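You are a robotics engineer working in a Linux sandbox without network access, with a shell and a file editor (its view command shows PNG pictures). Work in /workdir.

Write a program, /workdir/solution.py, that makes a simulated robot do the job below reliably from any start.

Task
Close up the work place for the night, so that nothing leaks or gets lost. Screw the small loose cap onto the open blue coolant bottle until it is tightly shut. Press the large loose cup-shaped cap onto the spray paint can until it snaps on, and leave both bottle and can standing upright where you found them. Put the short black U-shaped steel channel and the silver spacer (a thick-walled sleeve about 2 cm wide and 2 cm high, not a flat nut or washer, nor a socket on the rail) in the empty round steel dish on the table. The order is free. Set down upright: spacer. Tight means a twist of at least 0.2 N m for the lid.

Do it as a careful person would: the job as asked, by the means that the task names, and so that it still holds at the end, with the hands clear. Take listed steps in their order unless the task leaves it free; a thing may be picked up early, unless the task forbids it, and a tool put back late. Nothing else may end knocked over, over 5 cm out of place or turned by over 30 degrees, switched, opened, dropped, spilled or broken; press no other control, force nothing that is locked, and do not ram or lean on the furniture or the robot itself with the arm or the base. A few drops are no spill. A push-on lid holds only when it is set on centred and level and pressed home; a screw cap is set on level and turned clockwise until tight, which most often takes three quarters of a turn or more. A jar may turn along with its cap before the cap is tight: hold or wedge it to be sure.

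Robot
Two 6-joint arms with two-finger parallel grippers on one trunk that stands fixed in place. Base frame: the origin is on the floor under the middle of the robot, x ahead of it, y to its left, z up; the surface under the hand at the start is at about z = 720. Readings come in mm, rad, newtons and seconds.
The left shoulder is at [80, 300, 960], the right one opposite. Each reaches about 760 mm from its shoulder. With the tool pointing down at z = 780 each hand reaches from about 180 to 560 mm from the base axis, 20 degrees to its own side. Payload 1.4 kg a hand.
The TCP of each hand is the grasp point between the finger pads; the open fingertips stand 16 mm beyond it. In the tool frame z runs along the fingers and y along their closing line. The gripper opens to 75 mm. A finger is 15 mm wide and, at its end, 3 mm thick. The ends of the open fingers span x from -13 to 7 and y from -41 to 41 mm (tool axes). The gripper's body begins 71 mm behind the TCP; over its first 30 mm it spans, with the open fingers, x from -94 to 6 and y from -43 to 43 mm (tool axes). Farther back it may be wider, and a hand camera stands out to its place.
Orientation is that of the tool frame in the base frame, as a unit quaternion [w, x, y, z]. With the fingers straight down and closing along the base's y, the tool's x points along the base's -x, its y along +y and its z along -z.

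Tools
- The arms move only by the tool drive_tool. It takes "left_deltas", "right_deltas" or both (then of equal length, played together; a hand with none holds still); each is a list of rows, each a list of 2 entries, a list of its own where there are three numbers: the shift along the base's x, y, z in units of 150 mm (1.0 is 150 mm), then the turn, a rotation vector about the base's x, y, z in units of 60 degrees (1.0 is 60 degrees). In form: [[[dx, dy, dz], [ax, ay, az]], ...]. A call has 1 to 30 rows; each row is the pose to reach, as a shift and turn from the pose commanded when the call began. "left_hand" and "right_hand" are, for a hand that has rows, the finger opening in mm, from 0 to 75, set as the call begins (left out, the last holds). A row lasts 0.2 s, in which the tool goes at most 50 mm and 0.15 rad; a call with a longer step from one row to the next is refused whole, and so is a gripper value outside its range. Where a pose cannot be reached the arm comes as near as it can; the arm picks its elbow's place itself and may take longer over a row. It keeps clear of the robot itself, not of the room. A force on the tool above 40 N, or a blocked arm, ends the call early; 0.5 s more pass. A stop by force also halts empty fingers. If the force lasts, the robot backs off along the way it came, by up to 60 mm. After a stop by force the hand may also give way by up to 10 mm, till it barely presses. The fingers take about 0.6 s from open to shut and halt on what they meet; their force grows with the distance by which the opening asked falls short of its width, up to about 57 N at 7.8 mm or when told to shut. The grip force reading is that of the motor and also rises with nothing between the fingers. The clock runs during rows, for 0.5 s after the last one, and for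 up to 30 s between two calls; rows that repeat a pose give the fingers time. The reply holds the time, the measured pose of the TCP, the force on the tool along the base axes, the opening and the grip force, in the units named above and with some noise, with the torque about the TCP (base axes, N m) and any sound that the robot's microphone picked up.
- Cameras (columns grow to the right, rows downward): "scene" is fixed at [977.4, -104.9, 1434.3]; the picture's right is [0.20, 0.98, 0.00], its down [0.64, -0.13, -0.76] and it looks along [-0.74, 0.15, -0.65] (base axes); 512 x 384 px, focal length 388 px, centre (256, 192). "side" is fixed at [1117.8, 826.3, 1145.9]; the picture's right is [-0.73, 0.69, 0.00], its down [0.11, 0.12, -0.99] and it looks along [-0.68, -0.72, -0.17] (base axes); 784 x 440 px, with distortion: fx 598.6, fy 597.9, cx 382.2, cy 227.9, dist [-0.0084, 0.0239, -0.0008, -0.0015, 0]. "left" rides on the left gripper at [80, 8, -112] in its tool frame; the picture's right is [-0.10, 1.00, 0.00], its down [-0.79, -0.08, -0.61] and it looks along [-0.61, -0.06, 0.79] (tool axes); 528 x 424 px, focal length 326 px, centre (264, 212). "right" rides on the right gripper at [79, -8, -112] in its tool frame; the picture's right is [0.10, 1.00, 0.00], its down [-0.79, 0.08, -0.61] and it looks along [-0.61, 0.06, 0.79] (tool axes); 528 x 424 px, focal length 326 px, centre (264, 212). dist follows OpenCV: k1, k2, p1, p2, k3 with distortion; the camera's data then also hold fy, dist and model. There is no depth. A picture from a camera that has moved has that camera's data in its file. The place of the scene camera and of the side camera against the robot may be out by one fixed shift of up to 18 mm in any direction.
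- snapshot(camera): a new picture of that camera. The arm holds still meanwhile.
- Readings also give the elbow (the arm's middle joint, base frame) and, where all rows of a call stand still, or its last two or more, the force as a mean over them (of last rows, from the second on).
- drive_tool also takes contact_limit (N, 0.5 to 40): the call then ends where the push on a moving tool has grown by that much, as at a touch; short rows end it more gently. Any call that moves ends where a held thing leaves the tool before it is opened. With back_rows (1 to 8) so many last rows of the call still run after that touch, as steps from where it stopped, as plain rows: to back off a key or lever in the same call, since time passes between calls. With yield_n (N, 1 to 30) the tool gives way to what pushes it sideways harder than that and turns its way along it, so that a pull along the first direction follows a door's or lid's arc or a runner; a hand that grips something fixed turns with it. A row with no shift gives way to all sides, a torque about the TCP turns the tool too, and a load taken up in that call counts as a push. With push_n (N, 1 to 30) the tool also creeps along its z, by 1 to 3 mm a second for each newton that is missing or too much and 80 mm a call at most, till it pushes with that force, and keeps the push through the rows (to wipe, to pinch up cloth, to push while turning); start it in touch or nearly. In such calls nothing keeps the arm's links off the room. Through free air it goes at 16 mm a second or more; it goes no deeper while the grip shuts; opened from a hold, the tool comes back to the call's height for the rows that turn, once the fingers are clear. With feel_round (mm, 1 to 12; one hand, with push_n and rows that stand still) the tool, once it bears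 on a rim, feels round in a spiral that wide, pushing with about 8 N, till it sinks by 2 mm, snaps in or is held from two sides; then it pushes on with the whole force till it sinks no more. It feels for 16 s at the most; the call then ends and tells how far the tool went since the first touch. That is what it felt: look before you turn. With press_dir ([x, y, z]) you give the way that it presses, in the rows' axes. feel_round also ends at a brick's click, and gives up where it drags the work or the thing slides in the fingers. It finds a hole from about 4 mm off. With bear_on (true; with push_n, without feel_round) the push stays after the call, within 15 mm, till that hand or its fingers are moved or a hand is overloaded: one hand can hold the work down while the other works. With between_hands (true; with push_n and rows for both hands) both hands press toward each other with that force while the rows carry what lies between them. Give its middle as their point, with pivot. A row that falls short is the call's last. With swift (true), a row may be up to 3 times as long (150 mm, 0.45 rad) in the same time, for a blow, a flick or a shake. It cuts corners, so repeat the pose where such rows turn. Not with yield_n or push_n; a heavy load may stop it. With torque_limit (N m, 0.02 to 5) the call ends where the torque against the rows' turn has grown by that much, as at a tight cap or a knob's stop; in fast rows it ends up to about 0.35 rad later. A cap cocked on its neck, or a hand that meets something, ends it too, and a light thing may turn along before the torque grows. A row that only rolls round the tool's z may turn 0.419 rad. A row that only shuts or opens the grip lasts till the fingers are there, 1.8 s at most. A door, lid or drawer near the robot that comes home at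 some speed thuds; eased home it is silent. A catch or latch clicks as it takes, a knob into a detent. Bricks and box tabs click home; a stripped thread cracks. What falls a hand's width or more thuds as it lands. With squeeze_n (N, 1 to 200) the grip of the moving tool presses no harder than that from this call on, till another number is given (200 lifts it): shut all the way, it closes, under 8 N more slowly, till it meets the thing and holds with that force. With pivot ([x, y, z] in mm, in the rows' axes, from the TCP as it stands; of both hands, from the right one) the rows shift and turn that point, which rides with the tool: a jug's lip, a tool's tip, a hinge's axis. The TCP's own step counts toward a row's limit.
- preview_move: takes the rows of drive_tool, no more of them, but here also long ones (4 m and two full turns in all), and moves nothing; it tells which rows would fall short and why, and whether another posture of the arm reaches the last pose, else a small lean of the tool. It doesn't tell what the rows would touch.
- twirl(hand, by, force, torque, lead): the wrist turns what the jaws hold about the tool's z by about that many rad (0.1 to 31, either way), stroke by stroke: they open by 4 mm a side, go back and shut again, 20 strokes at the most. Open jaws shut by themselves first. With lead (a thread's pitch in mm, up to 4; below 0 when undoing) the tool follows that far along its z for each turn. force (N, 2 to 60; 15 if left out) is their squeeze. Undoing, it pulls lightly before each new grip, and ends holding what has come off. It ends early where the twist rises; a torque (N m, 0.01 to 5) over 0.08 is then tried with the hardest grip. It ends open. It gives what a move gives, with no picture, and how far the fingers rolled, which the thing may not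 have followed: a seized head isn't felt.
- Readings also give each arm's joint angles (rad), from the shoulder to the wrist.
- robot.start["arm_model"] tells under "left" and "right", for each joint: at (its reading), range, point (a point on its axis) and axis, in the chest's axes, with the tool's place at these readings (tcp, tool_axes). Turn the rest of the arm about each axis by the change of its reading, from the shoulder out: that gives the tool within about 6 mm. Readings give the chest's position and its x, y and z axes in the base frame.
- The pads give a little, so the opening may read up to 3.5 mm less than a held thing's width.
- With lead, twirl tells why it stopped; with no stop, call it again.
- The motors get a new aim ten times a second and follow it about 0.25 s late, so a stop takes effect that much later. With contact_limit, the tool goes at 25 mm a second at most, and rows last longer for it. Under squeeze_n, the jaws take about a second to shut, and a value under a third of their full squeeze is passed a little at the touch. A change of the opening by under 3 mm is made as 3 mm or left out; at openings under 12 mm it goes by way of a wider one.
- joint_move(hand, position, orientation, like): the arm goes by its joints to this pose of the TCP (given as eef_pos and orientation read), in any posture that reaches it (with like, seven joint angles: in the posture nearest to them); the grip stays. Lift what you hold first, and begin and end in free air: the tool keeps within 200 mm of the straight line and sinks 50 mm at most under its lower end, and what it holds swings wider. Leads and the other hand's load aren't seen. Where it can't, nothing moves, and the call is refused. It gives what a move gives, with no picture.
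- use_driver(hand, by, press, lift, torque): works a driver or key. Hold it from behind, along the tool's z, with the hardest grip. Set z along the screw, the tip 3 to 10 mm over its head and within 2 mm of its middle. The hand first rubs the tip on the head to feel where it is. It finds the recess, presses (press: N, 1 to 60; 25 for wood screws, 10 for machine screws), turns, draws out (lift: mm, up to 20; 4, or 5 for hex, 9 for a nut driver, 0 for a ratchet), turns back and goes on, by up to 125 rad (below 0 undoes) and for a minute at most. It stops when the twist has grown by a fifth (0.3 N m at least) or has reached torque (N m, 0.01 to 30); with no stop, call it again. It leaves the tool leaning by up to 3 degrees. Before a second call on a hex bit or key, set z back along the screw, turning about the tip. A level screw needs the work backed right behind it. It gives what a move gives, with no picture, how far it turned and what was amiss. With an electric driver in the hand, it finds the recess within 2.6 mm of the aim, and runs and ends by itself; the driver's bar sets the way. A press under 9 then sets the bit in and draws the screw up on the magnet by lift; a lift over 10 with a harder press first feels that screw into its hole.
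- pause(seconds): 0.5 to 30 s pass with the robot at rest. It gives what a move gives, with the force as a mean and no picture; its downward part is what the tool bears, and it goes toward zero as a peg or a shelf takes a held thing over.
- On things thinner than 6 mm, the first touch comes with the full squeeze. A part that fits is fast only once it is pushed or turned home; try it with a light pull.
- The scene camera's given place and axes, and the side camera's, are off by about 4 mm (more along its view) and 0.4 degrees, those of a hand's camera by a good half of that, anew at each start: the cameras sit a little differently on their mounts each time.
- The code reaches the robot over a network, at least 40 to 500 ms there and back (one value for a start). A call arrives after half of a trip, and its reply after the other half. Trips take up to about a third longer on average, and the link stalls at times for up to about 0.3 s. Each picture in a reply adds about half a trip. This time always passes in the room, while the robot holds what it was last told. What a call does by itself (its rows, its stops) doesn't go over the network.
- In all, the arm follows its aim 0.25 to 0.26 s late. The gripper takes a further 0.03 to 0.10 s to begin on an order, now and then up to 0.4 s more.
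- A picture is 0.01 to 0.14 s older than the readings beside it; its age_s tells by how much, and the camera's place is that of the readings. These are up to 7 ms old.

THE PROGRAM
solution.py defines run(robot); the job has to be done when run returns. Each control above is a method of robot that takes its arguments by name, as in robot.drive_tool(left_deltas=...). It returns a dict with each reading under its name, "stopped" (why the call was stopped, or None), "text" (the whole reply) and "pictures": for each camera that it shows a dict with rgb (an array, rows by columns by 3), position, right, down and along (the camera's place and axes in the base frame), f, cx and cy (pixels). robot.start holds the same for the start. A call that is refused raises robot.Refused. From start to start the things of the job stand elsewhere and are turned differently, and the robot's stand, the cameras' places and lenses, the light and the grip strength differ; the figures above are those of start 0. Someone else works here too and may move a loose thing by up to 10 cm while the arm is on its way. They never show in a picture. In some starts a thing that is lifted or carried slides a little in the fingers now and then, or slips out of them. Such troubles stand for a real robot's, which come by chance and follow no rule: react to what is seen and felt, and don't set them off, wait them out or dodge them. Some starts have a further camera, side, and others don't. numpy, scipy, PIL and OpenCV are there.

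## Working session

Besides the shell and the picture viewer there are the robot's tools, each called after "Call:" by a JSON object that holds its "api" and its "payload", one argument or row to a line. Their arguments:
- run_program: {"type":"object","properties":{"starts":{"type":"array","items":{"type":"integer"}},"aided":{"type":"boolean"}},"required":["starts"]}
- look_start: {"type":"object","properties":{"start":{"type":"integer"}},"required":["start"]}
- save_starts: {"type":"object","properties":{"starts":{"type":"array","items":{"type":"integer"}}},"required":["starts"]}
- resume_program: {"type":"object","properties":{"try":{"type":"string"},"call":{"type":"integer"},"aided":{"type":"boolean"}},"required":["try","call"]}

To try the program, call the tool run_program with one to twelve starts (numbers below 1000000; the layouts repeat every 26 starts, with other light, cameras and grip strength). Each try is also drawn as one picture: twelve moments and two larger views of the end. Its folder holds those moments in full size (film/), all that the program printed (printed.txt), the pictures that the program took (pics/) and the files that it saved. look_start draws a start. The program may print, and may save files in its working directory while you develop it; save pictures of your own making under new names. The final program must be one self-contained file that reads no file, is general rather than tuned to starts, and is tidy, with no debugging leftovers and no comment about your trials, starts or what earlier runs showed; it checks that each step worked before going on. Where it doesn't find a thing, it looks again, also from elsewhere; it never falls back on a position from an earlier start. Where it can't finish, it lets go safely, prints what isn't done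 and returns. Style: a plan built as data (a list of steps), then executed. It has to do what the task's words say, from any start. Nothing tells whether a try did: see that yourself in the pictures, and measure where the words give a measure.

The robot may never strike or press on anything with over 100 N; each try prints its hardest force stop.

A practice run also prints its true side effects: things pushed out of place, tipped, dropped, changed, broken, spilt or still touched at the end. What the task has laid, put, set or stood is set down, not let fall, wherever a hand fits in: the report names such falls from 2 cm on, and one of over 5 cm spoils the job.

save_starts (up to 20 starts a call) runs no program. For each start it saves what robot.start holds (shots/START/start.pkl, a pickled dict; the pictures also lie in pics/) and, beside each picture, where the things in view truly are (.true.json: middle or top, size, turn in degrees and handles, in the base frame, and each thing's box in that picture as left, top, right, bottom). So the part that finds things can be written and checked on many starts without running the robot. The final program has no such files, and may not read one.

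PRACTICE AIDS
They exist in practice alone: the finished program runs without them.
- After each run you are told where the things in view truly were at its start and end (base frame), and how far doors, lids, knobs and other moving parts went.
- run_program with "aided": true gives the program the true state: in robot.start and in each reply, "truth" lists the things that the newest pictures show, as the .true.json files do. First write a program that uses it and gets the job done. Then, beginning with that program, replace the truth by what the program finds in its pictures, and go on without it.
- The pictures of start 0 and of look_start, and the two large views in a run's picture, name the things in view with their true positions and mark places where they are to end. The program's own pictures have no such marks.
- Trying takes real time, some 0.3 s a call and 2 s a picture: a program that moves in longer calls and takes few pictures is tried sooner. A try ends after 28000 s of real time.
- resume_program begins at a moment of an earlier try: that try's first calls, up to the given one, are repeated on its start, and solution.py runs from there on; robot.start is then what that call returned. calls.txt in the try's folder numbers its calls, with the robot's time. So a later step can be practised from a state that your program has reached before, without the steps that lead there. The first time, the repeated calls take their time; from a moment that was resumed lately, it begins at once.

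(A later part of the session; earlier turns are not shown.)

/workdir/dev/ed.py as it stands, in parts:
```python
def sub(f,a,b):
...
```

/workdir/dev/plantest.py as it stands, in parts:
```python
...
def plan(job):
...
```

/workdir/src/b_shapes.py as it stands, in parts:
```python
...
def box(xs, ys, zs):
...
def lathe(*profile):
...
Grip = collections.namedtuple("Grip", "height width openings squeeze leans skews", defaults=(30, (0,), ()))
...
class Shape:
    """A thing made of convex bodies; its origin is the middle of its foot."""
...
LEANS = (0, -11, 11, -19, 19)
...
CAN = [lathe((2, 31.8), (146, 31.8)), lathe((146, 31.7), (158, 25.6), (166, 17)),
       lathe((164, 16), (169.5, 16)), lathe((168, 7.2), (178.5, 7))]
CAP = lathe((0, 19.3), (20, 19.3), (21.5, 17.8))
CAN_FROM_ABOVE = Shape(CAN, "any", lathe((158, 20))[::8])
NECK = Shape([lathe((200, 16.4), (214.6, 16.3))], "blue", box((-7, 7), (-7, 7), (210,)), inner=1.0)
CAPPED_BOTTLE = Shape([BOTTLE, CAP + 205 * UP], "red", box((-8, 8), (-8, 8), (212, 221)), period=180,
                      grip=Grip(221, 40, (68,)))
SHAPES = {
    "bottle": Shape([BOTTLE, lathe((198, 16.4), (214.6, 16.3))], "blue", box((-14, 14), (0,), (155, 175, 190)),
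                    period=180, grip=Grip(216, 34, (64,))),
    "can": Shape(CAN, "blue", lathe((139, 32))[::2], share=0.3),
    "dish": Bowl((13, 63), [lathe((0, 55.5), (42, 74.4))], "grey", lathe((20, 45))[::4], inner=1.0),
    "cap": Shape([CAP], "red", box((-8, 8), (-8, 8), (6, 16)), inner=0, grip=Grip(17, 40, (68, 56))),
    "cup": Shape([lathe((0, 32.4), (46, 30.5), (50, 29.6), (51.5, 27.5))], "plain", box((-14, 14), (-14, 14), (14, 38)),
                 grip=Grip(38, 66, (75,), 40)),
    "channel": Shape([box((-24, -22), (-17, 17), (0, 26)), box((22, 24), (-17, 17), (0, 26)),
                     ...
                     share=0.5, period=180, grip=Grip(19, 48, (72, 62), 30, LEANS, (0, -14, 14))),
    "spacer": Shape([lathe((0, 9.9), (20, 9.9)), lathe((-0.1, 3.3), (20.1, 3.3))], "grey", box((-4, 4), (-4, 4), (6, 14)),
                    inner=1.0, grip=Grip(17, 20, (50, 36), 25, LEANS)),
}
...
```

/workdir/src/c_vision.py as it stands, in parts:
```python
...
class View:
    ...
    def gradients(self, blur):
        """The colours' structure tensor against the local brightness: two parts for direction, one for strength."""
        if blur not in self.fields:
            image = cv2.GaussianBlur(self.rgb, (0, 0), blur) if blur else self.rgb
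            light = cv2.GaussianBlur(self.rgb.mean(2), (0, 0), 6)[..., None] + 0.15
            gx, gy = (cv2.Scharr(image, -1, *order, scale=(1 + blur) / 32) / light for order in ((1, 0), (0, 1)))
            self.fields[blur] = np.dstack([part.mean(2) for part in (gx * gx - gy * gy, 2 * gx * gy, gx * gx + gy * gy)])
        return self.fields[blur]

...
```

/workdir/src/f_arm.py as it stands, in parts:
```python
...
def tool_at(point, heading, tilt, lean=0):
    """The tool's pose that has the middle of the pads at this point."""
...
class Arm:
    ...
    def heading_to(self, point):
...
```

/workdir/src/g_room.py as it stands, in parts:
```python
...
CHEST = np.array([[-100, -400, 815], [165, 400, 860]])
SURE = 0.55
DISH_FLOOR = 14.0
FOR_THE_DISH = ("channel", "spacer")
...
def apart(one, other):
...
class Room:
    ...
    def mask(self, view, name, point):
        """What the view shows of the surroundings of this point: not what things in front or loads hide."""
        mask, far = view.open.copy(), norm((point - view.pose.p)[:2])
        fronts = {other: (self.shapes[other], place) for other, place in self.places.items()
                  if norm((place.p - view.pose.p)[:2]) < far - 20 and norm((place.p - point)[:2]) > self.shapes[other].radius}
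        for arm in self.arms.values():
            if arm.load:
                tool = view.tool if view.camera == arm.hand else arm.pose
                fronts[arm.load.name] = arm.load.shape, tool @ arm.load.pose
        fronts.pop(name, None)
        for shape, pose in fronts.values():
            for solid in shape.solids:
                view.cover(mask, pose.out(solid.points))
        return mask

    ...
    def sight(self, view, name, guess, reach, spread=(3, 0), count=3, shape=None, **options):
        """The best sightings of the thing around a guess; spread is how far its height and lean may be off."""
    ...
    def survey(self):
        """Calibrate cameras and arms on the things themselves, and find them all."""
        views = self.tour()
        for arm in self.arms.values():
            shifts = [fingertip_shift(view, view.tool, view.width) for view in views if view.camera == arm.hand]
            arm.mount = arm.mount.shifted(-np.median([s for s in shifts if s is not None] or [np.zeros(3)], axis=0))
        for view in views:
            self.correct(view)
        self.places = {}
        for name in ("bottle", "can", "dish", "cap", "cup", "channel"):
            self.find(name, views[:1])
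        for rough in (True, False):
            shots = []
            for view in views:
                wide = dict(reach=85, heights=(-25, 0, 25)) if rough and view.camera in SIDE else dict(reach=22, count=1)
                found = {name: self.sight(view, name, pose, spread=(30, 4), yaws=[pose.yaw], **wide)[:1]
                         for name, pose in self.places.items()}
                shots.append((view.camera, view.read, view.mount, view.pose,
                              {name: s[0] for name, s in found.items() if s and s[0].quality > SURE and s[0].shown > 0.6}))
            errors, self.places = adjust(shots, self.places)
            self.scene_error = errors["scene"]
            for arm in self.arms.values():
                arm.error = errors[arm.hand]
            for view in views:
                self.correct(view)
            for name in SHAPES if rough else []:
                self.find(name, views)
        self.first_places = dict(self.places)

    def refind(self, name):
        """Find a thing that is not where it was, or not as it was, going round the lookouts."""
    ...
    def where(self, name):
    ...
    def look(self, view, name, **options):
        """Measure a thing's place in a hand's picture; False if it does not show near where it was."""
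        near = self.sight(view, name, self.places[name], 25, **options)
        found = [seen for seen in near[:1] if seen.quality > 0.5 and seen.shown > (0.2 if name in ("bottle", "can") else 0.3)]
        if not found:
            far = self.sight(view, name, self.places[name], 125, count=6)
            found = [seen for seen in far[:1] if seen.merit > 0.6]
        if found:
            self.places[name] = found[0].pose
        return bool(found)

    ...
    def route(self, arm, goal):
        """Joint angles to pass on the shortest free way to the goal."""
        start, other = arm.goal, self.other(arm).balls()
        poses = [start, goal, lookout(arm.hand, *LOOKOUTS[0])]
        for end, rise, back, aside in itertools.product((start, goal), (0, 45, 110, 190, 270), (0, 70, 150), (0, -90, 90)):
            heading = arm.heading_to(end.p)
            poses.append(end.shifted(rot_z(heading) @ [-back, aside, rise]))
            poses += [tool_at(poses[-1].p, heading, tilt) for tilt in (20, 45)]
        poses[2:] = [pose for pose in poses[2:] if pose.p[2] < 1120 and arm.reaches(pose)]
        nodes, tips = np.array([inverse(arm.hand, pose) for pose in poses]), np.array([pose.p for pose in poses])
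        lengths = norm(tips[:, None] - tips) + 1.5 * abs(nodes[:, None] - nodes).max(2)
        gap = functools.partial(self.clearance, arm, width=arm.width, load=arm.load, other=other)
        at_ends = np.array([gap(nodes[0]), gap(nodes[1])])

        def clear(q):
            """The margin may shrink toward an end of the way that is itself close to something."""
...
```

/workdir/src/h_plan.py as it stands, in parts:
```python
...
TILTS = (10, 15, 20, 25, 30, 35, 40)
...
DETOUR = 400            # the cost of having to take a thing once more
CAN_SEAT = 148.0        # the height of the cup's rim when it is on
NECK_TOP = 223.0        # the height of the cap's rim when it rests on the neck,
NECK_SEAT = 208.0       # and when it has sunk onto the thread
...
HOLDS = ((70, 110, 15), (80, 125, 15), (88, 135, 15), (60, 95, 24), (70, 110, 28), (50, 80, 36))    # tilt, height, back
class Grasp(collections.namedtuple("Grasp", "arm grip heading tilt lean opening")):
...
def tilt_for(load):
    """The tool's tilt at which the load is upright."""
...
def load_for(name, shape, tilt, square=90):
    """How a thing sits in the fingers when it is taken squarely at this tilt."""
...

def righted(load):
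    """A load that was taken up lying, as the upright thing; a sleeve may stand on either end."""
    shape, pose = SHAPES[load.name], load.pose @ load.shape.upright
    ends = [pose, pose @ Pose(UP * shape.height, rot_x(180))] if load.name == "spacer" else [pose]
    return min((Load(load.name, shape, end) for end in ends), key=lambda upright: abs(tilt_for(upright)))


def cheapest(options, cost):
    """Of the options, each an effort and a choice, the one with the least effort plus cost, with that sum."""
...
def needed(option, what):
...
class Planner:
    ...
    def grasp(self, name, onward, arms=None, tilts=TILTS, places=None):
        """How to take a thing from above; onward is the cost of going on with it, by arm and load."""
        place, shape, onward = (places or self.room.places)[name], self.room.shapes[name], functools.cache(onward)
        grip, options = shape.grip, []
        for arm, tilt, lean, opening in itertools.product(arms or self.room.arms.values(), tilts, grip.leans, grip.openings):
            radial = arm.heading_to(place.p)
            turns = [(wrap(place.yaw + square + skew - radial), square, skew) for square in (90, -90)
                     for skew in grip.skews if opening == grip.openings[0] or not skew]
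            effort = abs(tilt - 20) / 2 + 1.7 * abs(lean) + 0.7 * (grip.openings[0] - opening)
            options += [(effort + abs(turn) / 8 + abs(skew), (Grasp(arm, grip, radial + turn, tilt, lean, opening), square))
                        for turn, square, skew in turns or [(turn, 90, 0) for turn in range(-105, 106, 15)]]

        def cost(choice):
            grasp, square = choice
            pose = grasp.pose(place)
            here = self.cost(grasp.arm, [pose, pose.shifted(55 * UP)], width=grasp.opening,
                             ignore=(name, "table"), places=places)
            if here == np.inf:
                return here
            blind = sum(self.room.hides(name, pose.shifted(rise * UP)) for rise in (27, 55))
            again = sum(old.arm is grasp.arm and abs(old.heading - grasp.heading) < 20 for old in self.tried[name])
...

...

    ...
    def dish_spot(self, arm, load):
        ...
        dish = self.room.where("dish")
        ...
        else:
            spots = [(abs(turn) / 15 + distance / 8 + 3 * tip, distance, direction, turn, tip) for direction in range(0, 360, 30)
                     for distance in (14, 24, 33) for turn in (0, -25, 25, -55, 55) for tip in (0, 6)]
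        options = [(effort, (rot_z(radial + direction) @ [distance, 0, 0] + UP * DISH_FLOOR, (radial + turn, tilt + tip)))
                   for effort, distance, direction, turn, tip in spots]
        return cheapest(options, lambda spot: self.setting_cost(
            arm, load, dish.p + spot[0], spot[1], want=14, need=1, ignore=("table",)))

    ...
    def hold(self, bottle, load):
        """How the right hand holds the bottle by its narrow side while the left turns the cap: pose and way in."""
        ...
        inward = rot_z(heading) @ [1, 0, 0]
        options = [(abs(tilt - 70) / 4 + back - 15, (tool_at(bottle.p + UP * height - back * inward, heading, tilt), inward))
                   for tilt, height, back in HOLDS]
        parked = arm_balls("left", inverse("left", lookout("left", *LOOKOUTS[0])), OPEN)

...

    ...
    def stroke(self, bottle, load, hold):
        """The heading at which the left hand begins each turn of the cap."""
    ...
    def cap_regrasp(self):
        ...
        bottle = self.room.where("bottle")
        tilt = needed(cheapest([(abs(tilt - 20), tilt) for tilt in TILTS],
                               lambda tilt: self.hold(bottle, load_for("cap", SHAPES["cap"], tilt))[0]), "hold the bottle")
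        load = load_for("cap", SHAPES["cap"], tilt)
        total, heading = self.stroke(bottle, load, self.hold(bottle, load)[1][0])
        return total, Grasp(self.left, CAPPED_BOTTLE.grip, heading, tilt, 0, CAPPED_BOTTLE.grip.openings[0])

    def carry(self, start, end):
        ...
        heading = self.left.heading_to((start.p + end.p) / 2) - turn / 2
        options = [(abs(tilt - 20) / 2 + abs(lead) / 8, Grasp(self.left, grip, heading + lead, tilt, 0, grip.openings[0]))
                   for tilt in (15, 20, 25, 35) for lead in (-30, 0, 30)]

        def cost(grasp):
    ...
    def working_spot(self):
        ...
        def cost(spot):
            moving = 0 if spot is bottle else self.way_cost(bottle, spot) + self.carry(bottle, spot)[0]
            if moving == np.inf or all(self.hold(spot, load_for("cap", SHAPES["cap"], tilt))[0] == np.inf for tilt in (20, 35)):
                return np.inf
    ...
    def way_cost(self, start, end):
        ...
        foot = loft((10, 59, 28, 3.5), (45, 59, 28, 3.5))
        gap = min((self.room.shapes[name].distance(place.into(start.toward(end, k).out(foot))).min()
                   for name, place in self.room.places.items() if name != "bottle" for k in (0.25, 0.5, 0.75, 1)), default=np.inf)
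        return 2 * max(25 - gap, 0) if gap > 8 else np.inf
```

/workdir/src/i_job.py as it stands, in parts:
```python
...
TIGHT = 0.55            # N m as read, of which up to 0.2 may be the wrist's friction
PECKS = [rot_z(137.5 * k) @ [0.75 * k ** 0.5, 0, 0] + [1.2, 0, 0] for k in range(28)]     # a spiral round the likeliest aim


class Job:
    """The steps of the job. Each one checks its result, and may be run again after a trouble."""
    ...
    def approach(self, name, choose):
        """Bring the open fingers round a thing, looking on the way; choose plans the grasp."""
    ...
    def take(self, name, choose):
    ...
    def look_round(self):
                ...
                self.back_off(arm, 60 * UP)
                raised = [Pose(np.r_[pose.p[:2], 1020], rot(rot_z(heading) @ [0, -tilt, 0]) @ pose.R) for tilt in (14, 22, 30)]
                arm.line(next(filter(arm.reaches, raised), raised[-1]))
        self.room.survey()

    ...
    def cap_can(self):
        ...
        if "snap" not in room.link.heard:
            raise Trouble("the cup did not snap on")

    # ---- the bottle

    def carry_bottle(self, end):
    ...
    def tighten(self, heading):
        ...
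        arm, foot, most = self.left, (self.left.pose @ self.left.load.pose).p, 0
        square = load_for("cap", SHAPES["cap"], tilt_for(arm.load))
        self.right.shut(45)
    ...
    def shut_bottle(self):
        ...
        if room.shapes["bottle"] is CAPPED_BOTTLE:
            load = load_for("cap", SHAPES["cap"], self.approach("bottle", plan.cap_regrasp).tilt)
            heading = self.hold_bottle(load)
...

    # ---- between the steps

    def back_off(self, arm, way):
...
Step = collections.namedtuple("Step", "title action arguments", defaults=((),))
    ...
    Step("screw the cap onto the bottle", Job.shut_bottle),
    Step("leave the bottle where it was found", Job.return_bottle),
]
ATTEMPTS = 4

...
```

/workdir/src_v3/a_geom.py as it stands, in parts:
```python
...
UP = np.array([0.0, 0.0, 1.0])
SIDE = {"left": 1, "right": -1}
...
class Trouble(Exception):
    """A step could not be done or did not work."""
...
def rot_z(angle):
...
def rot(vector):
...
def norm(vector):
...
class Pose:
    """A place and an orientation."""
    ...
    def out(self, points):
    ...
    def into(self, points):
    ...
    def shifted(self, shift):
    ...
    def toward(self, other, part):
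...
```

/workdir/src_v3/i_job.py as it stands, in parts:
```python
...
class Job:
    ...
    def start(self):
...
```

```bash
cd /workdir; cat src/d_kin.py src/e_calib.py src/f_arm.py src/z_debug.py; cat dev/sum.sh
```

```text
# ---------------------------------------------------------------- arm geometry

DOWN = np.diag([-1.0, 1.0, -1.0])
WRIST_TO_TCP = np.array([44.0, 0.0, 166.3])
UPPER_ARM, FOREARM, FOREARM_BEND = 264.0, np.hypot(245, 60), np.arctan2(60, 245) / DEG
JOINT_LOW = np.array([-140, -85, 6, -85, -84, -114])
JOINT_HIGH = np.array([140, 115, 170, 83, 84, 114])
JOINT_STIFFNESS = np.array([80, 80, 80, 10, 10, 10])     # N m / rad
JOINT_PLAY = np.array([0.4, 1.1, -1.0, 0.7, 0.5, 0.45])  # how far friction lets each joint stop short


def aim(heading, tilt, lean=0):
    """The tool's orientation: pointing down, then tilted outward along the heading and leant to its side."""
    return rot_z(heading) @ rot_x(lean) @ rot_y(-tilt) @ DOWN


def arm_base(hand):
    return np.array([60.0, 300.0 * SIDE[hand], 960.0])


def skeleton(hand, q):
    """Shoulder, elbow, the two wrist joints, and the tool's pose at these joint angles."""
    swing = Pose(arm_base(hand), rot_z(q[0]))
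    pitch = rot_y(q[1] + q[2] + q[3] - 180)
    shoulder = np.array([20.0, 0, 0])
    elbow = shoulder + rot_y(q[1]) @ UP * UPPER_ARM
    knuckle = elbow + rot_y(q[1] + q[2] - FOREARM_BEND) @ UP * FOREARM
    joints = swing.out(np.array([shoulder, elbow, knuckle, knuckle - 74 * pitch @ UP]))
    R = swing.R @ pitch @ rot_x(q[4]) @ rot_z(q[5]) @ DOWN
    return joints, Pose(joints[3] + R @ WRIST_TO_TCP, R)


def forward(hand, q):
    return skeleton(hand, q)[1]


def inverse(hand, pose):
    """The joint angles for this pose; out of reach, those of the stretched arm."""
    wrist = pose.p - pose.R @ WRIST_TO_TCP - arm_base(hand)
    swing = bearing(wrist)
    M = rot_z(-swing) @ pose.R @ DOWN
    pitch = np.arctan2(M[0, 2], M[2, 2])
    x, z = norm(wrist[:2]) - 20 + 74 * np.sin(pitch), wrist[2] + 74 * np.cos(pitch)
    span = np.clip(np.hypot(x, z), 60, UPPER_ARM + FOREARM - 0.01)
    lift = np.arctan2(x, z) - np.arccos((UPPER_ARM ** 2 + span ** 2 - FOREARM ** 2) / (2 * UPPER_ARM * span))
    bend = np.arccos((span ** 2 - UPPER_ARM ** 2 - FOREARM ** 2) / (2 * UPPER_ARM * FOREARM)) + FOREARM_BEND * DEG
    return np.array([swing * DEG, lift, bend, pitch + np.pi - lift - bend,
                     -np.arcsin(np.clip(M[1, 2], -1, 1)), np.arctan2(M[1, 0], M[1, 1])]) / DEG


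def joint_room(q):
    """Degrees left to the nearest joint limit or to the stretched arm."""
    return min((q - JOINT_LOW).min(), (JOINT_HIGH - q).min(), (q[2] - FOREARM_BEND - 18) / 2)


def as_it_is(hand, read, error):
    """The tool's true pose for a read one; the error is a turn in the wrist's axes and a shift."""
    q = inverse(hand, read)
    wrist = rot_z(q[0]) @ rot_y(q[1] + q[2] + q[3] - 180)
    return Pose(read.p + error[3:], rot(wrist @ error[:3]) @ read.R)


def as_it_reads(hand, true, error):
    read = true
    for _ in range(2):
        guess = as_it_is(hand, read, error)
        read = Pose(true.p - error[3:], read.R @ guess.R.T @ true.R)
    return read


# ---------------------------------------------------------------- calibration

def fingertip_shift(view, tool, width):
    """Where the fingertips show against where they should, in the tool's axes; None if they do not show well."""
    tips = Shape(fingers(width)[:2], "dark", box((2,), (-width / 2 - 4, width / 2 + 4), (0, 6)), inner=0)
    mask = np.zeros_like(view.open)
    for pixel in view.project(tool.out(box((3,), (-width / 2, width / 2), (16,)))):
        cv2.circle(mask, tuple(pixel.astype(int).tolist()), 30, 1, -1)
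    line = np.arange(-7, 7.1, 1.0)
    shifts = box(line, line, (0,)) @ view.pose.R.T
    start = tool.shifted(shifts[view.score(tips, tool, shifts, np.ones_like(mask), 1, 120)[0].argmax()])
    seen = view.fit(tips, start, mask, [4, 4, 4, 0, 0, 0], span=4)
    return tool.into(seen.pose.p) if seen.quality > 0.6 else None


def adjust(shots, places):
    """Find the cameras' errors and the things' places that best explain all sightings together.

    A shot is a camera's name, the tool's read pose (for the fixed camera, its own), the camera's pose on it,
    the camera pose at which its sightings were fitted, and those sightings.
    """
    cameras, names = sorted({shot[0] for shot in shots}), sorted(places)
    spread = [[0.4] * 3 + [11] * 3 if camera == "scene" else [4] * 3 + [4] * 3 for camera in cameras]
    spread += [[0.01] * 6 if shot[0] == "scene" else [0.4] * 3 + [2] * 3 for shot in shots]
    spread = np.ravel(spread)
    scales = []
    for shot in shots:
        for name, seen in shot[4].items():
            ray = seen.pose.p - shot[3].p
            doubt = np.linalg.inv(seen.information + 1e-4 * np.eye(6))[:5, :5] + np.diag([0.7] * 3 + [1.5] * 2)
            doubt[:3, :3] += np.outer(ray, ray) * 0.015 ** 2
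            scales.append(np.linalg.cholesky(np.linalg.inv(doubt)).T)

    def misfit(x):
        errors, spots = x[:len(spread)].reshape(-1, 6), x[len(spread):].reshape(-1, 2)
        rows, scale = [x[:len(spread)] / spread], iter(scales)
        for own, (camera, read, mount, used, sightings) in zip(errors[len(cameras):], shots):
            error = errors[cameras.index(camera)] + own
            true = Pose(read.p + error[3:], rot(error[:3]) @ read.R) if camera == "scene" else \
                as_it_is(camera, read, error)
            warp = used @ (true @ mount).inverse()
            for name, seen in sightings.items():
                half = UP * SHAPES[name].height / 2
                shift = warp.out(np.r_[spots[names.index(name)], TABLE] + half) - seen.pose.out(half)
                lean = (warp.R - seen.pose.R)[:2, 2] / DEG
                row = next(scale) @ np.r_[shift, -lean[1], lean[0]]
                rows.append(row * np.sqrt(np.log1p(row @ row / 16) * 16 / (row @ row + 1e-9)))
        return np.concatenate(rows)

    start = np.r_[np.zeros(len(spread)), np.ravel([places[name].p[:2] for name in names])]
    x = least_squares(misfit, start, x_scale=np.r_[spread, np.full(2 * len(names), 5.0)], max_nfev=25, ftol=1e-4).x
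    spots = x[len(spread):].reshape(-1, 2)
    return (dict(zip(cameras, x[:len(spread)].reshape(-1, 6))),
            {name: Pose(np.r_[spot, TABLE], places[name].R) for name, spot in zip(names, spots)})


# ---------------------------------------------------------------- one arm

PINCH = np.array([-3.0, 0.0, 5.0])      # the middle of the pads, in the tool frame
HAND_CAMERA = np.array([80.0, 0.0, -112.0])
OPEN = 75.0
DITHER = np.outer((1, 1, -1, -1), [0.6, 0.8, 0.45, 0.45, 0.55, 0.55])      # as parts of the joints' play
FADE = (1.1, 1.1, -1, -1, 0.8, 0.8, -0.65, -0.65, 0.5, 0.5, -0.35, -0.35, 0.2, 0)


def tool_at(point, heading, tilt, lean=0):
    """The tool's pose that has the middle of the pads at this point."""
    R = aim(heading, tilt, lean)
    return Pose(point - R @ PINCH, R)


@functools.lru_cache(maxsize=None)
def hand_balls(width):
    """Balls (x, y, z, radius) that cover the gripper and its camera, in the tool frame."""
    balls = [(x, side * (width / 2 + y), z, r) for side in (1, -1) for x, y, z, r in (
        (3, 2, 13, 4), (2, 4, 0, 5), (-10, 4, 0, 5), (0, 7, -16, 8), (-24, 7, -16, 8), (-3, 11, -36, 11),
        (-25, 11, -36, 11), (-44, 11, -36, 11), (-7, 16, -60, 15), (-36, 16, -60, 15), (-66, 16, -60, 15))]
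    balls += [(x, y, -86, 19) for x in (-10, -44, -78) for y in (-40, 0, 40)]
    balls += [(-44, 0, -125, 38), (10, 0, -122, 14), (45, 0, -122, 14), (86, -10, -120, 22), (86, 10, -120, 22)]
    return np.array(balls, float)


def arm_balls(hand, q, width, load=None):
    """Balls that cover the whole arm and what it holds, in the base frame."""
    (shoulder, elbow, knuckle, wrist), tool = skeleton(hand, q)
    motor = wrist + rot_z(q[0]) @ rot_y(q[1] + q[2] + q[3] - 180) @ [55, 0, 0]
    links = [knuckle + (elbow - knuckle) * k for k in (0.2, 0.4, 0.6, 0.8, 1.0)] + [(shoulder + elbow) / 2]
    local = hand_balls(round(width))
    if load:
        points = load.shape.points[::5]
        local = np.vstack([local, np.c_[load.pose.out(points), np.ones(len(points))]])
    return np.vstack([np.c_[tool.out(local[:, :3]), local[:, 3]],
                      np.c_[[wrist, motor, knuckle] + links, [42, 42, 46] + [42] * 6]])


class Load:
    """A held thing and its pose in the tool frame."""

    def __init__(self, name, shape, pose):
        self.name, self.shape, self.pose = name, shape, pose


class Link:
    """The way to the robot; keeps its last reply and the sounds that it told of."""

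    def __init__(self, robot):
        self.robot, self.reading, self.heard = robot, robot.start, ""

    def drive(self, **arguments):
        try:
            self.reading = self.robot.drive_tool(**arguments)
        except self.robot.Refused as refusal:
            raise Trouble(f"a move was refused: {refusal}") from None
        self.heard += " ".join(line for line in self.reading["text"].splitlines() if "heard" in line)
        return self.reading["stopped"]

    def picture(self, camera):
        return self.robot.snapshot(camera=camera)["pictures"][camera]


class Arm:
    """Drives one arm. Poses are true ones; the arm's calibrated error is taken off here."""

    def __init__(self, link, hand):
        self.link, self.hand = link, hand
        self.command = self.read
        self.error = np.zeros(6)
        self.given_mount = self.mount = None
        self.load = None
        self.grip = 0.0     # the opening at which the fingers last came to rest on something

    def value(self, name):
        return np.array(self.link.reading[f"{self.hand}_{name}"], float)

    @property
    def read(self):
        return Pose(self.value("eef_pos"), Rotation.from_quat(np.roll(self.value("orientation"), -1)).as_matrix())

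    @property
    def pose(self):
        return as_it_is(self.hand, self.read, self.error)

    @property
    def goal(self):
        return as_it_is(self.hand, self.command, self.error)

    @property
    def width(self):
        return float(self.value("width"))

    def joints(self, pose):
        return inverse(self.hand, as_it_reads(self.hand, pose, self.error))

    def reaches(self, pose):
        return joint_room(self.joints(pose)) > 1

    def heading_to(self, point):
        return bearing(point - arm_base(self.hand))

    def send(self, angles, **options):
        """Pass through these joint angles, a row each, with rows in between where a step is too long."""
        poses, last = [], self.command
        for pose in (forward(self.hand, q) for q in angles):
            count = int(max(norm(pose.p - last.p) / 46, norm(rot_vector(pose.R @ last.R.T)) / 8)) + 1
            poses += [last.toward(pose, (k + 1) / count) for k in range(count)]
            last = pose
        for first in range(0, len(poses), 30):
            part = poses[first:first + 30]
            rows = [[((pose.p - self.command.p) / 150).tolist(), (rot_vector(pose.R @ self.command.R.T) / 60).tolist()]
                    for pose in part]
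            stopped = self.link.drive(**{f"{self.hand}_deltas": rows}, **options)
            self.command = self.read if stopped or "out of reach" in self.link.reading["text"] else part[-1]
            if stopped:
                raise Trouble(stopped)

    def steps_to(self, goal, step):
        if joint_room(self.joints(goal)) < -3:
            raise Trouble(f"the {self.hand} arm does not reach that far")
        start = self.goal
        count = int(max(norm(goal.p - start.p) / step, norm(rot_vector(goal.R @ start.R.T)) / 5)) + 1
        return [self.joints(start.toward(goal, (k + 1) / count)) for k in range(count)]

    def line(self, goal, step=20, **options):
        self.send(self.steps_to(goal, step), **options)

    def swing(self, q):
        """Go to these joint angles, easing in and out, and gently with a load."""
        start = inverse(self.hand, self.command)
        way = norm(forward(self.hand, q).p - self.command.p)
        count = int(max(abs(q - start).max() / 4, way / (10 if self.load else 26))) + 2
        self.send([start + (q - start) * (1 - np.cos(np.pi * (k + 1) / count)) / 2 for k in range(count)])

    def settle(self, goal, shake=1.0, free=True):
        """Go to the goal while rocking the joints through their friction; gives how far off the tool ends.

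        In free air what is then left is sag, and the next move makes up for it.
        """
        steps = self.steps_to(goal, 7)
        rocks = [DITHER[k % 4] for k in range(len(steps))] + list(FADE)
        self.send([q + shake * rock * JOINT_PLAY for q, rock in zip(steps + steps[-1:] * len(FADE), rocks)])
        if free and self.value("wrist_force")[2] < 4:
            self.command = self.read
        return norm(self.pose.p - goal.p)

    def place_exactly(self, goal, within=1.5):
        for _ in range(3):
            if self.settle(goal) < within:
                return

    def enter(self, goal):
        """Go the last stretch, with the fingers passing round a thing; False if they are held up."""
        miss = self.settle(goal, free=False)
        if 2.5 < miss < 7:
            self.command = self.read
            self.settle(goal, free=False)
        return miss < 7

    def touch(self, goal, beyond=7):
        """Sink to the goal's height, and on if need be, till the load bears on something; then ease off."""
        for depth in beyond + np.array([0, 7, 14]):
            self.settle(goal.shifted(-depth * UP), shake=0.6, free=False)
            if self.pose.p[2] > goal.p[2] - depth + 2:
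                break
        found = Pose(np.r_[goal.p[:2], self.pose.p[2]], goal.R)
        self.settle(found, shake=0.6, free=False)
        return found

    def press(self, pose, force):
        """Push down with this force at this pose, bending each joint by just its share of the load."""
        q = self.joints(pose)
        drops = [forward(self.hand, q).p[2] - forward(self.hand, q + 0.01 * axis).p[2] for axis in np.eye(6)]
        torque = force * np.array(drops) / 1000 / (0.01 * DEG)
        target, start = q + torque / JOINT_STIFFNESS / DEG, inverse(self.hand, self.command)
        self.send([start + (target - start) * k for k in (0.33, 0.67, 1, 1)])

    def stay(self, **options):
        self.send([inverse(self.hand, self.command)], **options)

    def shut(self, squeeze):
        self.stay(**{f"{self.hand}_hand": 0, "squeeze_n": squeeze})
        self.stay()
        self.grip = self.width

    def open(self, width=OPEN):
        self.stay(**{f"{self.hand}_hand": min(width, OPEN)})
        self.load = None

    def holds(self):
        """Whether what the fingers shut on is still between them."""
        lost = f"{self.hand} hand: the held thing left" in (self.link.reading["stopped"] or "")
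        return not lost and self.width > self.grip - 7

    def balls(self):
        return arm_balls(self.hand, inverse(self.hand, self.pose), self.width, self.load)




# ================================================================ development logging
import pickle, sys, time, traceback
sys.path.insert(0,'/workdir/dev')
from base import things
np.set_printoptions(precision=1,suppress=True,linewidth=200)
DBG=dict(log=[],truth={},t=0,n=0)
class Spy:
    def __init__(s,robot): s.robot=robot; s.start=robot.start; s.Refused=robot.Refused
    def __getattr__(s,name):
        def call(**kw):
            r=getattr(s.robot,name)(**kw); DBG['n']+=1
            if r.get('truth'): DBG['truth'].update(things(r['truth']))
            if 'time' in r: DBG['t']=r['time']
            if name=='snapshot': DBG['pic']=r['pictures'][kw['camera']]
            else:
                ex=[l for l in r['text'].split('\n') if not l.startswith(('stops so far','left_','right_','chest','time','left joints','right joints'))]
                if ex: say('  |',' | '.join(ex)[:260])
            return r
        return call
def say(*a): print(f"{DBG['t']:.0f}s#{DBG['n']}",*a)
def tr(n):
    t=DBG['truth'].get(n)
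    return f"T{np.array(t['centre'][:2]+[t['foot_top_z'][0]]).astype(int)} y{t['yaw']:.0f} t{t['tilt']}" if t else ''
def hook(cls,name,after=None,before=None):
    f=getattr(cls,name)
    def g(s,*a,**k):
        if before: before(s,*a,**k)
        r=f(s,*a,**k)
        if after: after(r,s,*a,**k)
        return r
    setattr(cls,name,g); return g
def pk(p): return None if p is None else (p.p.copy(),p.R.copy())
def _take(v,room,cam):
    e=dict(cam=cam,pic=DBG['pic'],pose=pk(v.pose),tool=pk(getattr(v,'tool',None)),read=pk(v.read),width=getattr(v,'width',0),truth=dict(DBG['truth']),n=DBG['n'],
           places={n:pk(p) for n,p in room.places.items()},loads={h:(a.load.name,pk(a.load.pose)) for h,a in room.arms.items() if a.load},tag='',fits=[])
    v.entry=e; DBG['log'].append(e)
hook(Room,'take',_take)
def _sight(r,room,v,name,guess,reach,*a,**k):
    if r: DBG['last']=r[0]
    else: DBG['last']=None
hook(Room,'sight',_sight)
hook(View,'fit',lambda r,v,*a,**k: DBG.__setitem__('fit',r))
def _look(r,room,v,name,*a,**k):
    e=v.entry; s=DBG['last']; e['tag']+=' look '+name
    if s: e['fits'].append((name,pk(s.pose),s.quality))
    say(f"  [{len(DBG['log'])-1}] look",v.camera[0],name,'' if r else 'FAILED',*((s.pose.p,f'y{s.pose.yaw:.0f} q{s.quality:.2f} s{s.shown:.2f}') if s else ()),tr(name))
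hook(Room,'look',_look)
def _load(v,room,arm):
    l=arm.load; P=v.tool@l.pose; q=v.fit(l.shape,P,v.open,np.zeros(6)).quality; v.entry['tag']='load '+l.name; v.entry['fits'].append((l.name,pk(P),q))
    say(f"  [{len(DBG['log'])-1}] load",l.name,'pinch',l.pose.into(PINCH),f'tilt{tilt_for(l):.1f} q{q:.2f} w{arm.width}',P.p,tr(l.name))
hook(Room,'look_at_load',_load)
hook(Room,'survey',lambda r,room: say('survey',*[a.error for a in room.arms.values()],*[f"{n}{p.p[:2].round().astype(int)}" for n,p in room.places.items()]))
hook(Room,'refind',lambda r,room,n: say('refound',n,room.places[n].p,round(room.places[n].yaw),([SHAPES[n]]+TOPPLED.get(n,[])+[CAPPED_BOTTLE]).index(room.shapes[n]),tr(n)))
hook(Job,'approach',lambda g,job,n,c: say('at',n,g.arm.hand,f'h{g.heading:.0f} t{g.tilt} l{g.lean} o{g.opening}',g.arm.pose.p-g.pose(job.room.places[n]).p,tr(n)))
hook(Job,'let_go',lambda r,job,arm,**k: say('let go',*[n+tr(n) for n in DBG['was']]),lambda job,arm,**k: (DBG.__setitem__('was',[arm.load.name] if arm.load else []),say('release',*[tr(n) for n in DBG['was']])))
hook(Arm,'press',lambda r,arm,pose,f: say('  press',f,arm.pose.p-pose.p,arm.value('wrist_force'),tr('cup')) if 'snap' in arm.link.heard or f>30 else 0)
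hook(Planner,'working_spot',lambda r,job: r[1] and say('spot',r[1].p,round(r[1].yaw),'stay' if r[1] is job.room.places['bottle'] else 'MOVE'))
hook(Job,'hold_bottle',lambda r,job,l: say('hold',job.room.places['bottle'].into(job.right.goal.out(PINCH)),job.right.pose.p-job.right.goal.p,'w',job.right.width,tr('bottle')))
hook(Job,'neck',lambda r,job,v,*a: say('  neck',r,f"q{DBG['fit'].quality:.2f} rel",(r-(v.tool@job.left.load.pose).p),'true',np.subtract(DBG['truth']['bottle']['centre'],DBG['truth']['cap']['centre'])[:2] if DBG['truth'] else ''))
hook(Job,'seat_cap',lambda r,job,h: say('seated',round(h),tr('cap'),tr('bottle')))
def _line(r,arm,*a,**k):
    if 'tq' in DBG: DBG['tq'].append(int(100*arm.value('torque')[2]))
hook(Arm,'line',_line)
hook(Job,'tighten',lambda r,job,*s: say('tight',*DBG.pop('tq'),tr('cap'),tr('bottle')),lambda job,*s: DBG.__setitem__('tq',[]))
hook(Job,'clear_hands',None,lambda job: 'tq' in DBG and say('tq',*DBG.pop('tq')))
hook(Arm,'touch',lambda r,arm,g,**k: say('  touch',round(r.p[2]-g.p[2],1),tr(arm.load.name) if arm.load else ''))
DBG['trace']=[]
hook(Arm,'swing',lambda r,arm,q: DBG['trace'].append(('swing',arm.hand,q,inverse(arm.hand,arm.read))))
hook(Arm,'settle',lambda r,arm,g,*a,**k: DBG['trace'].append(('settle',arm.hand,arm.joints(g),inverse(arm.hand,arm.read),arm.pose.p-g.p,k.get('free',True))))
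def _slip(job):
    for arm in job.room.arms.values():
        if arm.load and not arm.holds():
            n=arm.load.name; job.room.link.robot.pause(seconds=1.5); job.room.take(arm.hand); job.room.take('scene')
            say('SLIP',n,'at',(arm.pose@arm.load.pose).p,tr(n),DBG['truth'].get(n,{}).get('size'))
hook(Job,'clear_hands',None,_slip)
hook(Arm,'enter',lambda r,arm,g: r or say('BLOCKED',arm.pose.p-g.p,arm.value('wrist_force')))
_run=run
def run(robot):
    sys.stdout=open('out.txt','w',buffering=1)
    try: _run(Spy(robot))
    except SystemExit: pass
    except Exception: print(traceback.format_exc()[-900:])
    finally: say('end; cpu',round(time.process_time())); pickle.dump(DBG['log'],open('log.pkl','wb')); pickle.dump(DBG['trace'],open('trace.pkl','wb'))
#!/bin/bash
# sum.sh RUN: the notable lines of every try of a run
for d in $(ls -d /workdir/runs/$1_start* | sort -t t -k3 -n); do s=${d##*start}; echo "== $s: $(grep -c 'neck' $d/out.txt) necks; $(tail -1 $d/out.txt)"; /workdir/dev/o.sh $s 'Trouble|MOVE|SLIP|BLOCK|Not done|refound|FAILED|Error|reach|thud|File' $1 | tail -n +2 | cut -c1-170 | head -${2:-8}; done
```

```bash
cd /workdir; cat dev/refit.py | head -40; cat dev/ed.py; ls runs | tail -20; awk 'length>120{print FILENAME": "FNR": "length}' src/[a-y]_*.py
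```

```text
import sys; sys.path.insert(0,'/workdir/dev')
from lib import *; import types
def views_of(L,ids):
    vs=[]
    for i in ids:
        e=L[i]; v=View(e['pic']); v.pose=Pose(*e['pose']); v.camera=e['cam']
        if e['tool']:
            v.tool=Pose(*e['tool'])
            for body in fingers(e['width'])+[GRIPPER_BODY]: v.cover(v.open,v.tool.out(body))
        vs.append(v)
    return vs
def room_of(e):
    r=Room.__new__(Room); r.arms={}; r.places={n:Pose(*p) for n,p in e['places'].items()}; r.shapes=dict(SHAPES); r.first_places={}; return r
def sub(f,a,b):
    f='/workdir/src/'+f; s=open(f).read(); assert s.count(a)>=1,(f,a); open(f,'w').write(s.replace(a,b,1))
def between(f,a,b,new):
    f='/workdir/src/'+f; s=open(f).read(); i=s.index(a); j=s.index(b,i) if b else len(s); open(f,'w').write(s[:i]+new+s[j:])
033_start5
033_start6
033_start9
034_start12
034_start15
034_start16
034_start17
034_start18
034_start19
034_start20
034_start21
034_start22
034_start23
034_start24
034_start25
035_start17
035_start21
035_start23
035_start25
035_start4
src/b_shapes.py: 136: 122
src/c_vision.py: 43: 121
src/g_room.py: 73: 126
src/g_room.py: 146: 121
src/g_room.py: 150: 123
src/g_room.py: 184: 126
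src/g_room.py: 238: 123
src/h_plan.py: 81: 125
src/h_plan.py: 86: 124
src/h_plan.py: 115: 129
src/h_plan.py: 117: 122
src/h_plan.py: 171: 125
src/h_plan.py: 202: 123
src/h_plan.py: 211: 122
src/h_plan.py: 235: 128
src/h_plan.py: 245: 130
src/i_job.py: 4: 124
src/i_job.py: 131: 127
```

```bash
cd /workdir; cp -r src src_v4; cat > /tmp/e1.py <<'EOF'
import sys; sys.path.insert(0,'/workdir/dev')
from ed import *
# shapes
sub('b_shapes.py','''CAP = lathe((0, 19.3), (20, 19.3), (21.5, 17.8))
''','''CAP = lathe((0, 19.3), (20, 19.3), (21.5, 17.8))
CUP = lathe((0, 32.4), (46, 30.5), (50, 29.6), (51.5, 27.5))
CAN_BAND = lathe((139, 32))[::2]
CAN_SEAT = 148.0        # the height of the cup's rim when it is on
''')
sub('b_shapes.py','''NECK = Shape(''','''CAPPED_CAN = Shape([CAN[0], CUP + CAN_SEAT * UP], "blue", CAN_BAND, share=0.3)
NECK = Shape(''')
sub('b_shapes.py','Shape(CAN, "blue", lathe((139, 32))[::2], share=0.3),\n    "dish"','Shape(CAN, "blue", CAN_BAND, share=0.3),\n    "dish"')
sub('b_shapes.py','''Shape([lathe((0, 32.4), (46, 30.5), (50, 29.6), (51.5, 27.5))], "plain", box((-14, 14), (-14, 14), (14, 38)),
                 grip=Grip(38, 66, (75,), 40)),''','''Shape([CUP], "plain", box((-14, 14), (-14, 14), (14, 38)), grip=Grip(38, 66, (75,), 40)),''')
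sub('b_shapes.py','''    "spacer": Shape([lathe((0, 9.9), (20, 9.9)), lathe((-0.1, 3.3), (20.1, 3.3))], "grey", box((-4, 4), (-4, 4), (6, 14)),
                    inner=1.0, grip=Grip(17, 20, (50, 36), 25, LEANS)),''','''    "spacer": Shape([lathe((0, 9.9), (20, 9.9)), lathe((-0.1, 3.3), (20.1, 3.3))], "grey",
                    box((-4, 4), (-4, 4), (6, 14)), inner=1.0, grip=Grip(17, 20, (50, 36), 25, LEANS)),''')
sub('h_plan.py','''CAN_SEAT = 148.0        # the height of the cup's rim when it is on
''','')
sub('c_vision.py','''            self.fields[blur] = np.dstack([part.mean(2) for part in (gx * gx - gy * gy, 2 * gx * gy, gx * gx + gy * gy)])
''','''            parts = gx * gx - gy * gy, 2 * gx * gy, gx * gx + gy * gy
            self.fields[blur] = np.dstack([part.mean(2) for part in parts])
''')
# room
sub('g_room.py','''                  if norm((place.p - view.pose.p)[:2]) < far - 20 and norm((place.p - point)[:2]) > self.shapes[other].radius}
''','''                  if apart(place, view.pose) < far - 20 and norm((place.p - point)[:2]) > self.shapes[other].radius}
''')
sub('g_room.py','''                wide = dict(reach=85, heights=(-25, 0, 25)) if rough and view.camera in SIDE else dict(reach=22, count=1)
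                found = {name: self.sight(view, name, pose, spread=(30, 4), yaws=[pose.yaw], **wide)[:1]
                         for name, pose in self.places.items()}
                shots.append((view.camera, view.read, view.mount, view.pose,
                              {name: s[0] for name, s in found.items() if s and s[0].quality > SURE and s[0].shown > 0.6}))
''','''                wide = rough and view.camera in SIDE
                search = dict(reach=85, heights=(-25, 0, 25)) if wide else dict(reach=22, count=1)
                sure = {name: seen for name, pose in self.places.items()
                        for seen in self.sight(view, name, pose, spread=(30, 4), yaws=[pose.yaw], **search)[:1]
                        if seen.quality > SURE and seen.shown > 0.6}
                shots.append((view.camera, view.read, view.mount, view.pose, sure))
''')
sub('g_room.py','''        near = self.sight(view, name, self.places[name], 25, **options)
        found = [seen for seen in near[:1] if seen.quality > 0.5 and seen.shown > (0.2 if name in ("bottle", "can") else 0.3)]
''','''        near = self.sight(view, name, self.places[name], 25, **options)
        least_shown = 0.2 if name in ("bottle", "can") else 0.3
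        found = [seen for seen in near[:1] if seen.quality > 0.5 and seen.shown > least_shown]
''')
sub('g_room.py','''        for end, rise, back, aside in itertools.product((start, goal), (0, 45, 110, 190, 270), (0, 70, 150), (0, -90, 90)):
            heading = arm.heading_to(end.p)
            poses.append(end.shifted(rot_z(heading) @ [-back, aside, rise]))
''','''        for end, shift in itertools.product((start, goal), BYWAYS):
            heading = arm.heading_to(end.p)
            poses.append(end.shifted(rot_z(heading) @ shift))
''')
sub('g_room.py','''SURE = 0.55
''','''BYWAYS = box((0, -70, -150), (0, -90, 90), (0, 45, 110, 190, 270))      # back, aside and up from an end of a way
SURE = 0.55
''')
# plan
sub('h_plan.py','''        for arm, tilt, lean, opening in itertools.product(arms or self.room.arms.values(), tilts, grip.leans, grip.openings):
''','''        arms = arms or self.room.arms.values()
        for arm, tilt, lean, opening in itertools.product(arms, tilts, grip.leans, grip.openings):
''')
sub('h_plan.py','''            options += [(effort + abs(turn) / 8 + abs(skew), (Grasp(arm, grip, radial + turn, tilt, lean, opening), square))
                        for turn, square, skew in turns or [(turn, 90, 0) for turn in range(-105, 106, 15)]]
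''','''            for turn, square, skew in turns or [(turn, 90, 0) for turn in range(-105, 106, 15)]:
                grasp = Grasp(arm, grip, radial + turn, tilt, lean, opening)
                options.append((effort + abs(turn) / 8 + abs(skew), (grasp, square)))
''')
sub('h_plan.py','''            spots = [(abs(turn) / 15 + distance / 8 + 3 * tip, distance, direction, turn, tip) for direction in range(0, 360, 30)
                     for distance in (14, 24, 33) for turn in (0, -25, 25, -55, 55) for tip in (0, 6)]
        options = [(effort, (rot_z(radial + direction) @ [distance, 0, 0] + UP * DISH_FLOOR, (radial + turn, tilt + tip)))
                   for effort, distance, direction, turn, tip in spots]
''','''            spots = [(abs(turn) / 15 + distance / 8 + 3 * tip, distance, direction, turn, tip)
                     for direction in range(0, 360, 30) for distance in (14, 24, 33)
                     for turn in (0, -25, 25, -55, 55) for tip in (0, 6)]
        options = [(effort, (rot_z(radial + direction) @ [distance, 0, DISH_FLOOR], (radial + turn, tilt + tip)))
                   for effort, distance, direction, turn, tip in spots]
''')
sub('h_plan.py','''        options = [(abs(tilt - 70) / 4 + back - 15, (tool_at(bottle.p + UP * height - back * inward, heading, tilt), inward))
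                   for tilt, height, back in HOLDS]
''','''        options = [(abs(tilt - 70) / 4 + back - 15, (tool_at(bottle.p + UP * up - back * inward, heading, tilt), inward))
                   for tilt, up, back in HOLDS]
''')
sub('h_plan.py','''        tilt = needed(cheapest([(abs(tilt - 20), tilt) for tilt in TILTS],
                               lambda tilt: self.hold(bottle, load_for("cap", SHAPES["cap"], tilt))[0]), "hold the bottle")
        load = load_for("cap", SHAPES["cap"], tilt)
        total, heading = self.stroke(bottle, load, self.hold(bottle, load)[1][0])
''','''        tilts = [(abs(tilt - 20), tilt) for tilt in TILTS]
        tilt = needed(cheapest(tilts, lambda tilt: self.hold(bottle, held_cap(tilt))[0]), "hold the bottle")
        total, heading = self.stroke(bottle, held_cap(tilt), self.hold(bottle, held_cap(tilt))[1][0])
''')
sub('h_plan.py','''def righted(load):''','''def held_cap(tilt):
    return load_for("cap", SHAPES["cap"], tilt)


def righted(load):''')
sub('h_plan.py','''        options = [(abs(tilt - 20) / 2 + abs(lead) / 8, Grasp(self.left, grip, heading + lead, tilt, 0, grip.openings[0]))
                   for tilt in (15, 20, 25, 35) for lead in (-30, 0, 30)]
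''','''        opening = grip.openings[0]
        options = [(abs(tilt - 20) / 2 + abs(lead) / 8, Grasp(self.left, grip, heading + lead, tilt, 0, opening))
                   for tilt in (15, 20, 25, 35) for lead in (-30, 0, 30)]
''')
sub('h_plan.py','''all(self.hold(spot, load_for("cap", SHAPES["cap"], tilt))[0] == np.inf for tilt in (20, 35)):''','''all(self.hold(spot, held_cap(tilt))[0] == np.inf for tilt in (20, 35)):''')
sub('h_plan.py','''        gap = min((self.room.shapes[name].distance(place.into(start.toward(end, k).out(foot))).min()
                   for name, place in self.room.places.items() if name != "bottle" for k in (0.25, 0.5, 0.75, 1)), default=np.inf)
''','''        swept = np.vstack([start.toward(end, k).out(foot) for k in (0.25, 0.5, 0.75, 1)])
        gap = min((self.room.shapes[name].distance(place.into(swept)).min()
                   for name, place in self.room.places.items() if name != "bottle"), default=np.inf)
''')
# job
sub('i_job.py','''PECKS = [rot_z(137.5 * k) @ [0.75 * k ** 0.5, 0, 0] + [1.2, 0, 0] for k in range(28)]     # a spiral round the likeliest aim
''','''PECKS = [rot_z(137.5 * k) @ [0.75 * k ** 0.5, 0, 0] + [1.2, 0, 0] for k in range(28)]     # a spiral round the aim
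''')
sub('i_job.py','''                raised = [Pose(np.r_[pose.p[:2], 1020], rot(rot_z(heading) @ [0, -tilt, 0]) @ pose.R) for tilt in (14, 22, 30)]
''','''                raised = [Pose(np.r_[pose.p[:2], 1020], rot(rot_z(heading) @ [0, -tilt, 0]) @ pose.R)
                          for tilt in (14, 22, 30)]
''')
sub('i_job.py','''            raise Trouble("the cup did not snap on")
''','''            raise Trouble("the cup did not snap on")
        room.shapes["can"] = CAPPED_CAN
        del room.places["cup"]
''')
sub('i_job.py','''load_for("cap", SHAPES["cap"], tilt_for(arm.load))''','''held_cap(tilt_for(arm.load))''')
sub('i_job.py','''load_for("cap", SHAPES["cap"], self.approach("bottle", plan.cap_regrasp).tilt)''','''held_cap(self.approach("bottle", plan.cap_regrasp).tilt)''')
sub('i_job.py','''    # ---- between the steps
''','''    def look_over(self):
        """With the hands clear, see that bottle and can still stand."""
        room = self.room
        views = [room.take(camera) for camera in ("scene", "left", "right")]
        for name in ("bottle", "can"):
            if not any(seen.merit > 0.5 for view in views for seen in room.sight(view, name, room.where(name), 25)):
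                room.refind(name)

    # ---- between the steps
''')
sub('i_job.py','''    Step("leave the bottle where it was found", Job.return_bottle),
''','''    Step("leave the bottle where it was found", Job.return_bottle),
    Step("see that bottle and can stand", Job.look_over),
''')
EOF
python /tmp/e1.py; awk 'length>120{print FILENAME": "FNR": "length}' src/[a-y]_*.py; cat dev/lib.py | head -20
```

```text
src/h_plan.py: 177: 121
import glob,pickle,sys,time
import numpy as np
for _f in sorted(glob.glob('/workdir/src/[a-y]_*.py')): exec(compile(open(_f).read(),_f,'exec'))
sys.path.insert(0,'/workdir/dev')
from mont import mont
from base import things
np.set_printoptions(precision=1,suppress=True,linewidth=200)
def load(r,s): return pickle.load(open(f'/workdir/runs/{int(r):03d}_start{s}/log.pkl','rb'))
def rpose(h,r):
    w,x,y,z=r[h+'_orientation']; return Pose(r[h+'_eef_pos'],Rotation.from_quat([x,y,z,w]).as_matrix())
def tpose(t): return Pose(t['centre'][:2]+[t['foot_top_z'][0]],rot_z(t['yaw']))
def drawfit(v,rgb,items,k=2):
    im=cv2.resize((255*(rgb/255)**.7).astype('u1'),None,fx=k,fy=k,interpolation=cv2.INTER_CUBIC)
    for sh,pose,col in items:
        for u in v.trace(sh,pose,70)[1]: cv2.circle(im,tuple(np.round((u*k-.5)*16).clip(-1e6,1e6).astype(int).tolist()),12,col,-1,cv2.LINE_AA,4)
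    return im
def crop(v,rgb,sh,pose,n=250,pad=1.5,dots=True):
    u=v.project(pose.out(sh.points)); c=(u.max(0)+u.min(0))/2; half=max(np.ptp(u,axis=0).max()/2*pad,12); k=n/(2*half)
    M=np.array([[k,0,-k*(c[0]-half-.5)-.5],[0,k,-k*(c[1]-half-.5)-.5]])
    im=cv2.warpAffine((255*(rgb/255)**.7).astype('u1'),M,(n,n),flags=cv2.INTER_CUBIC)
```

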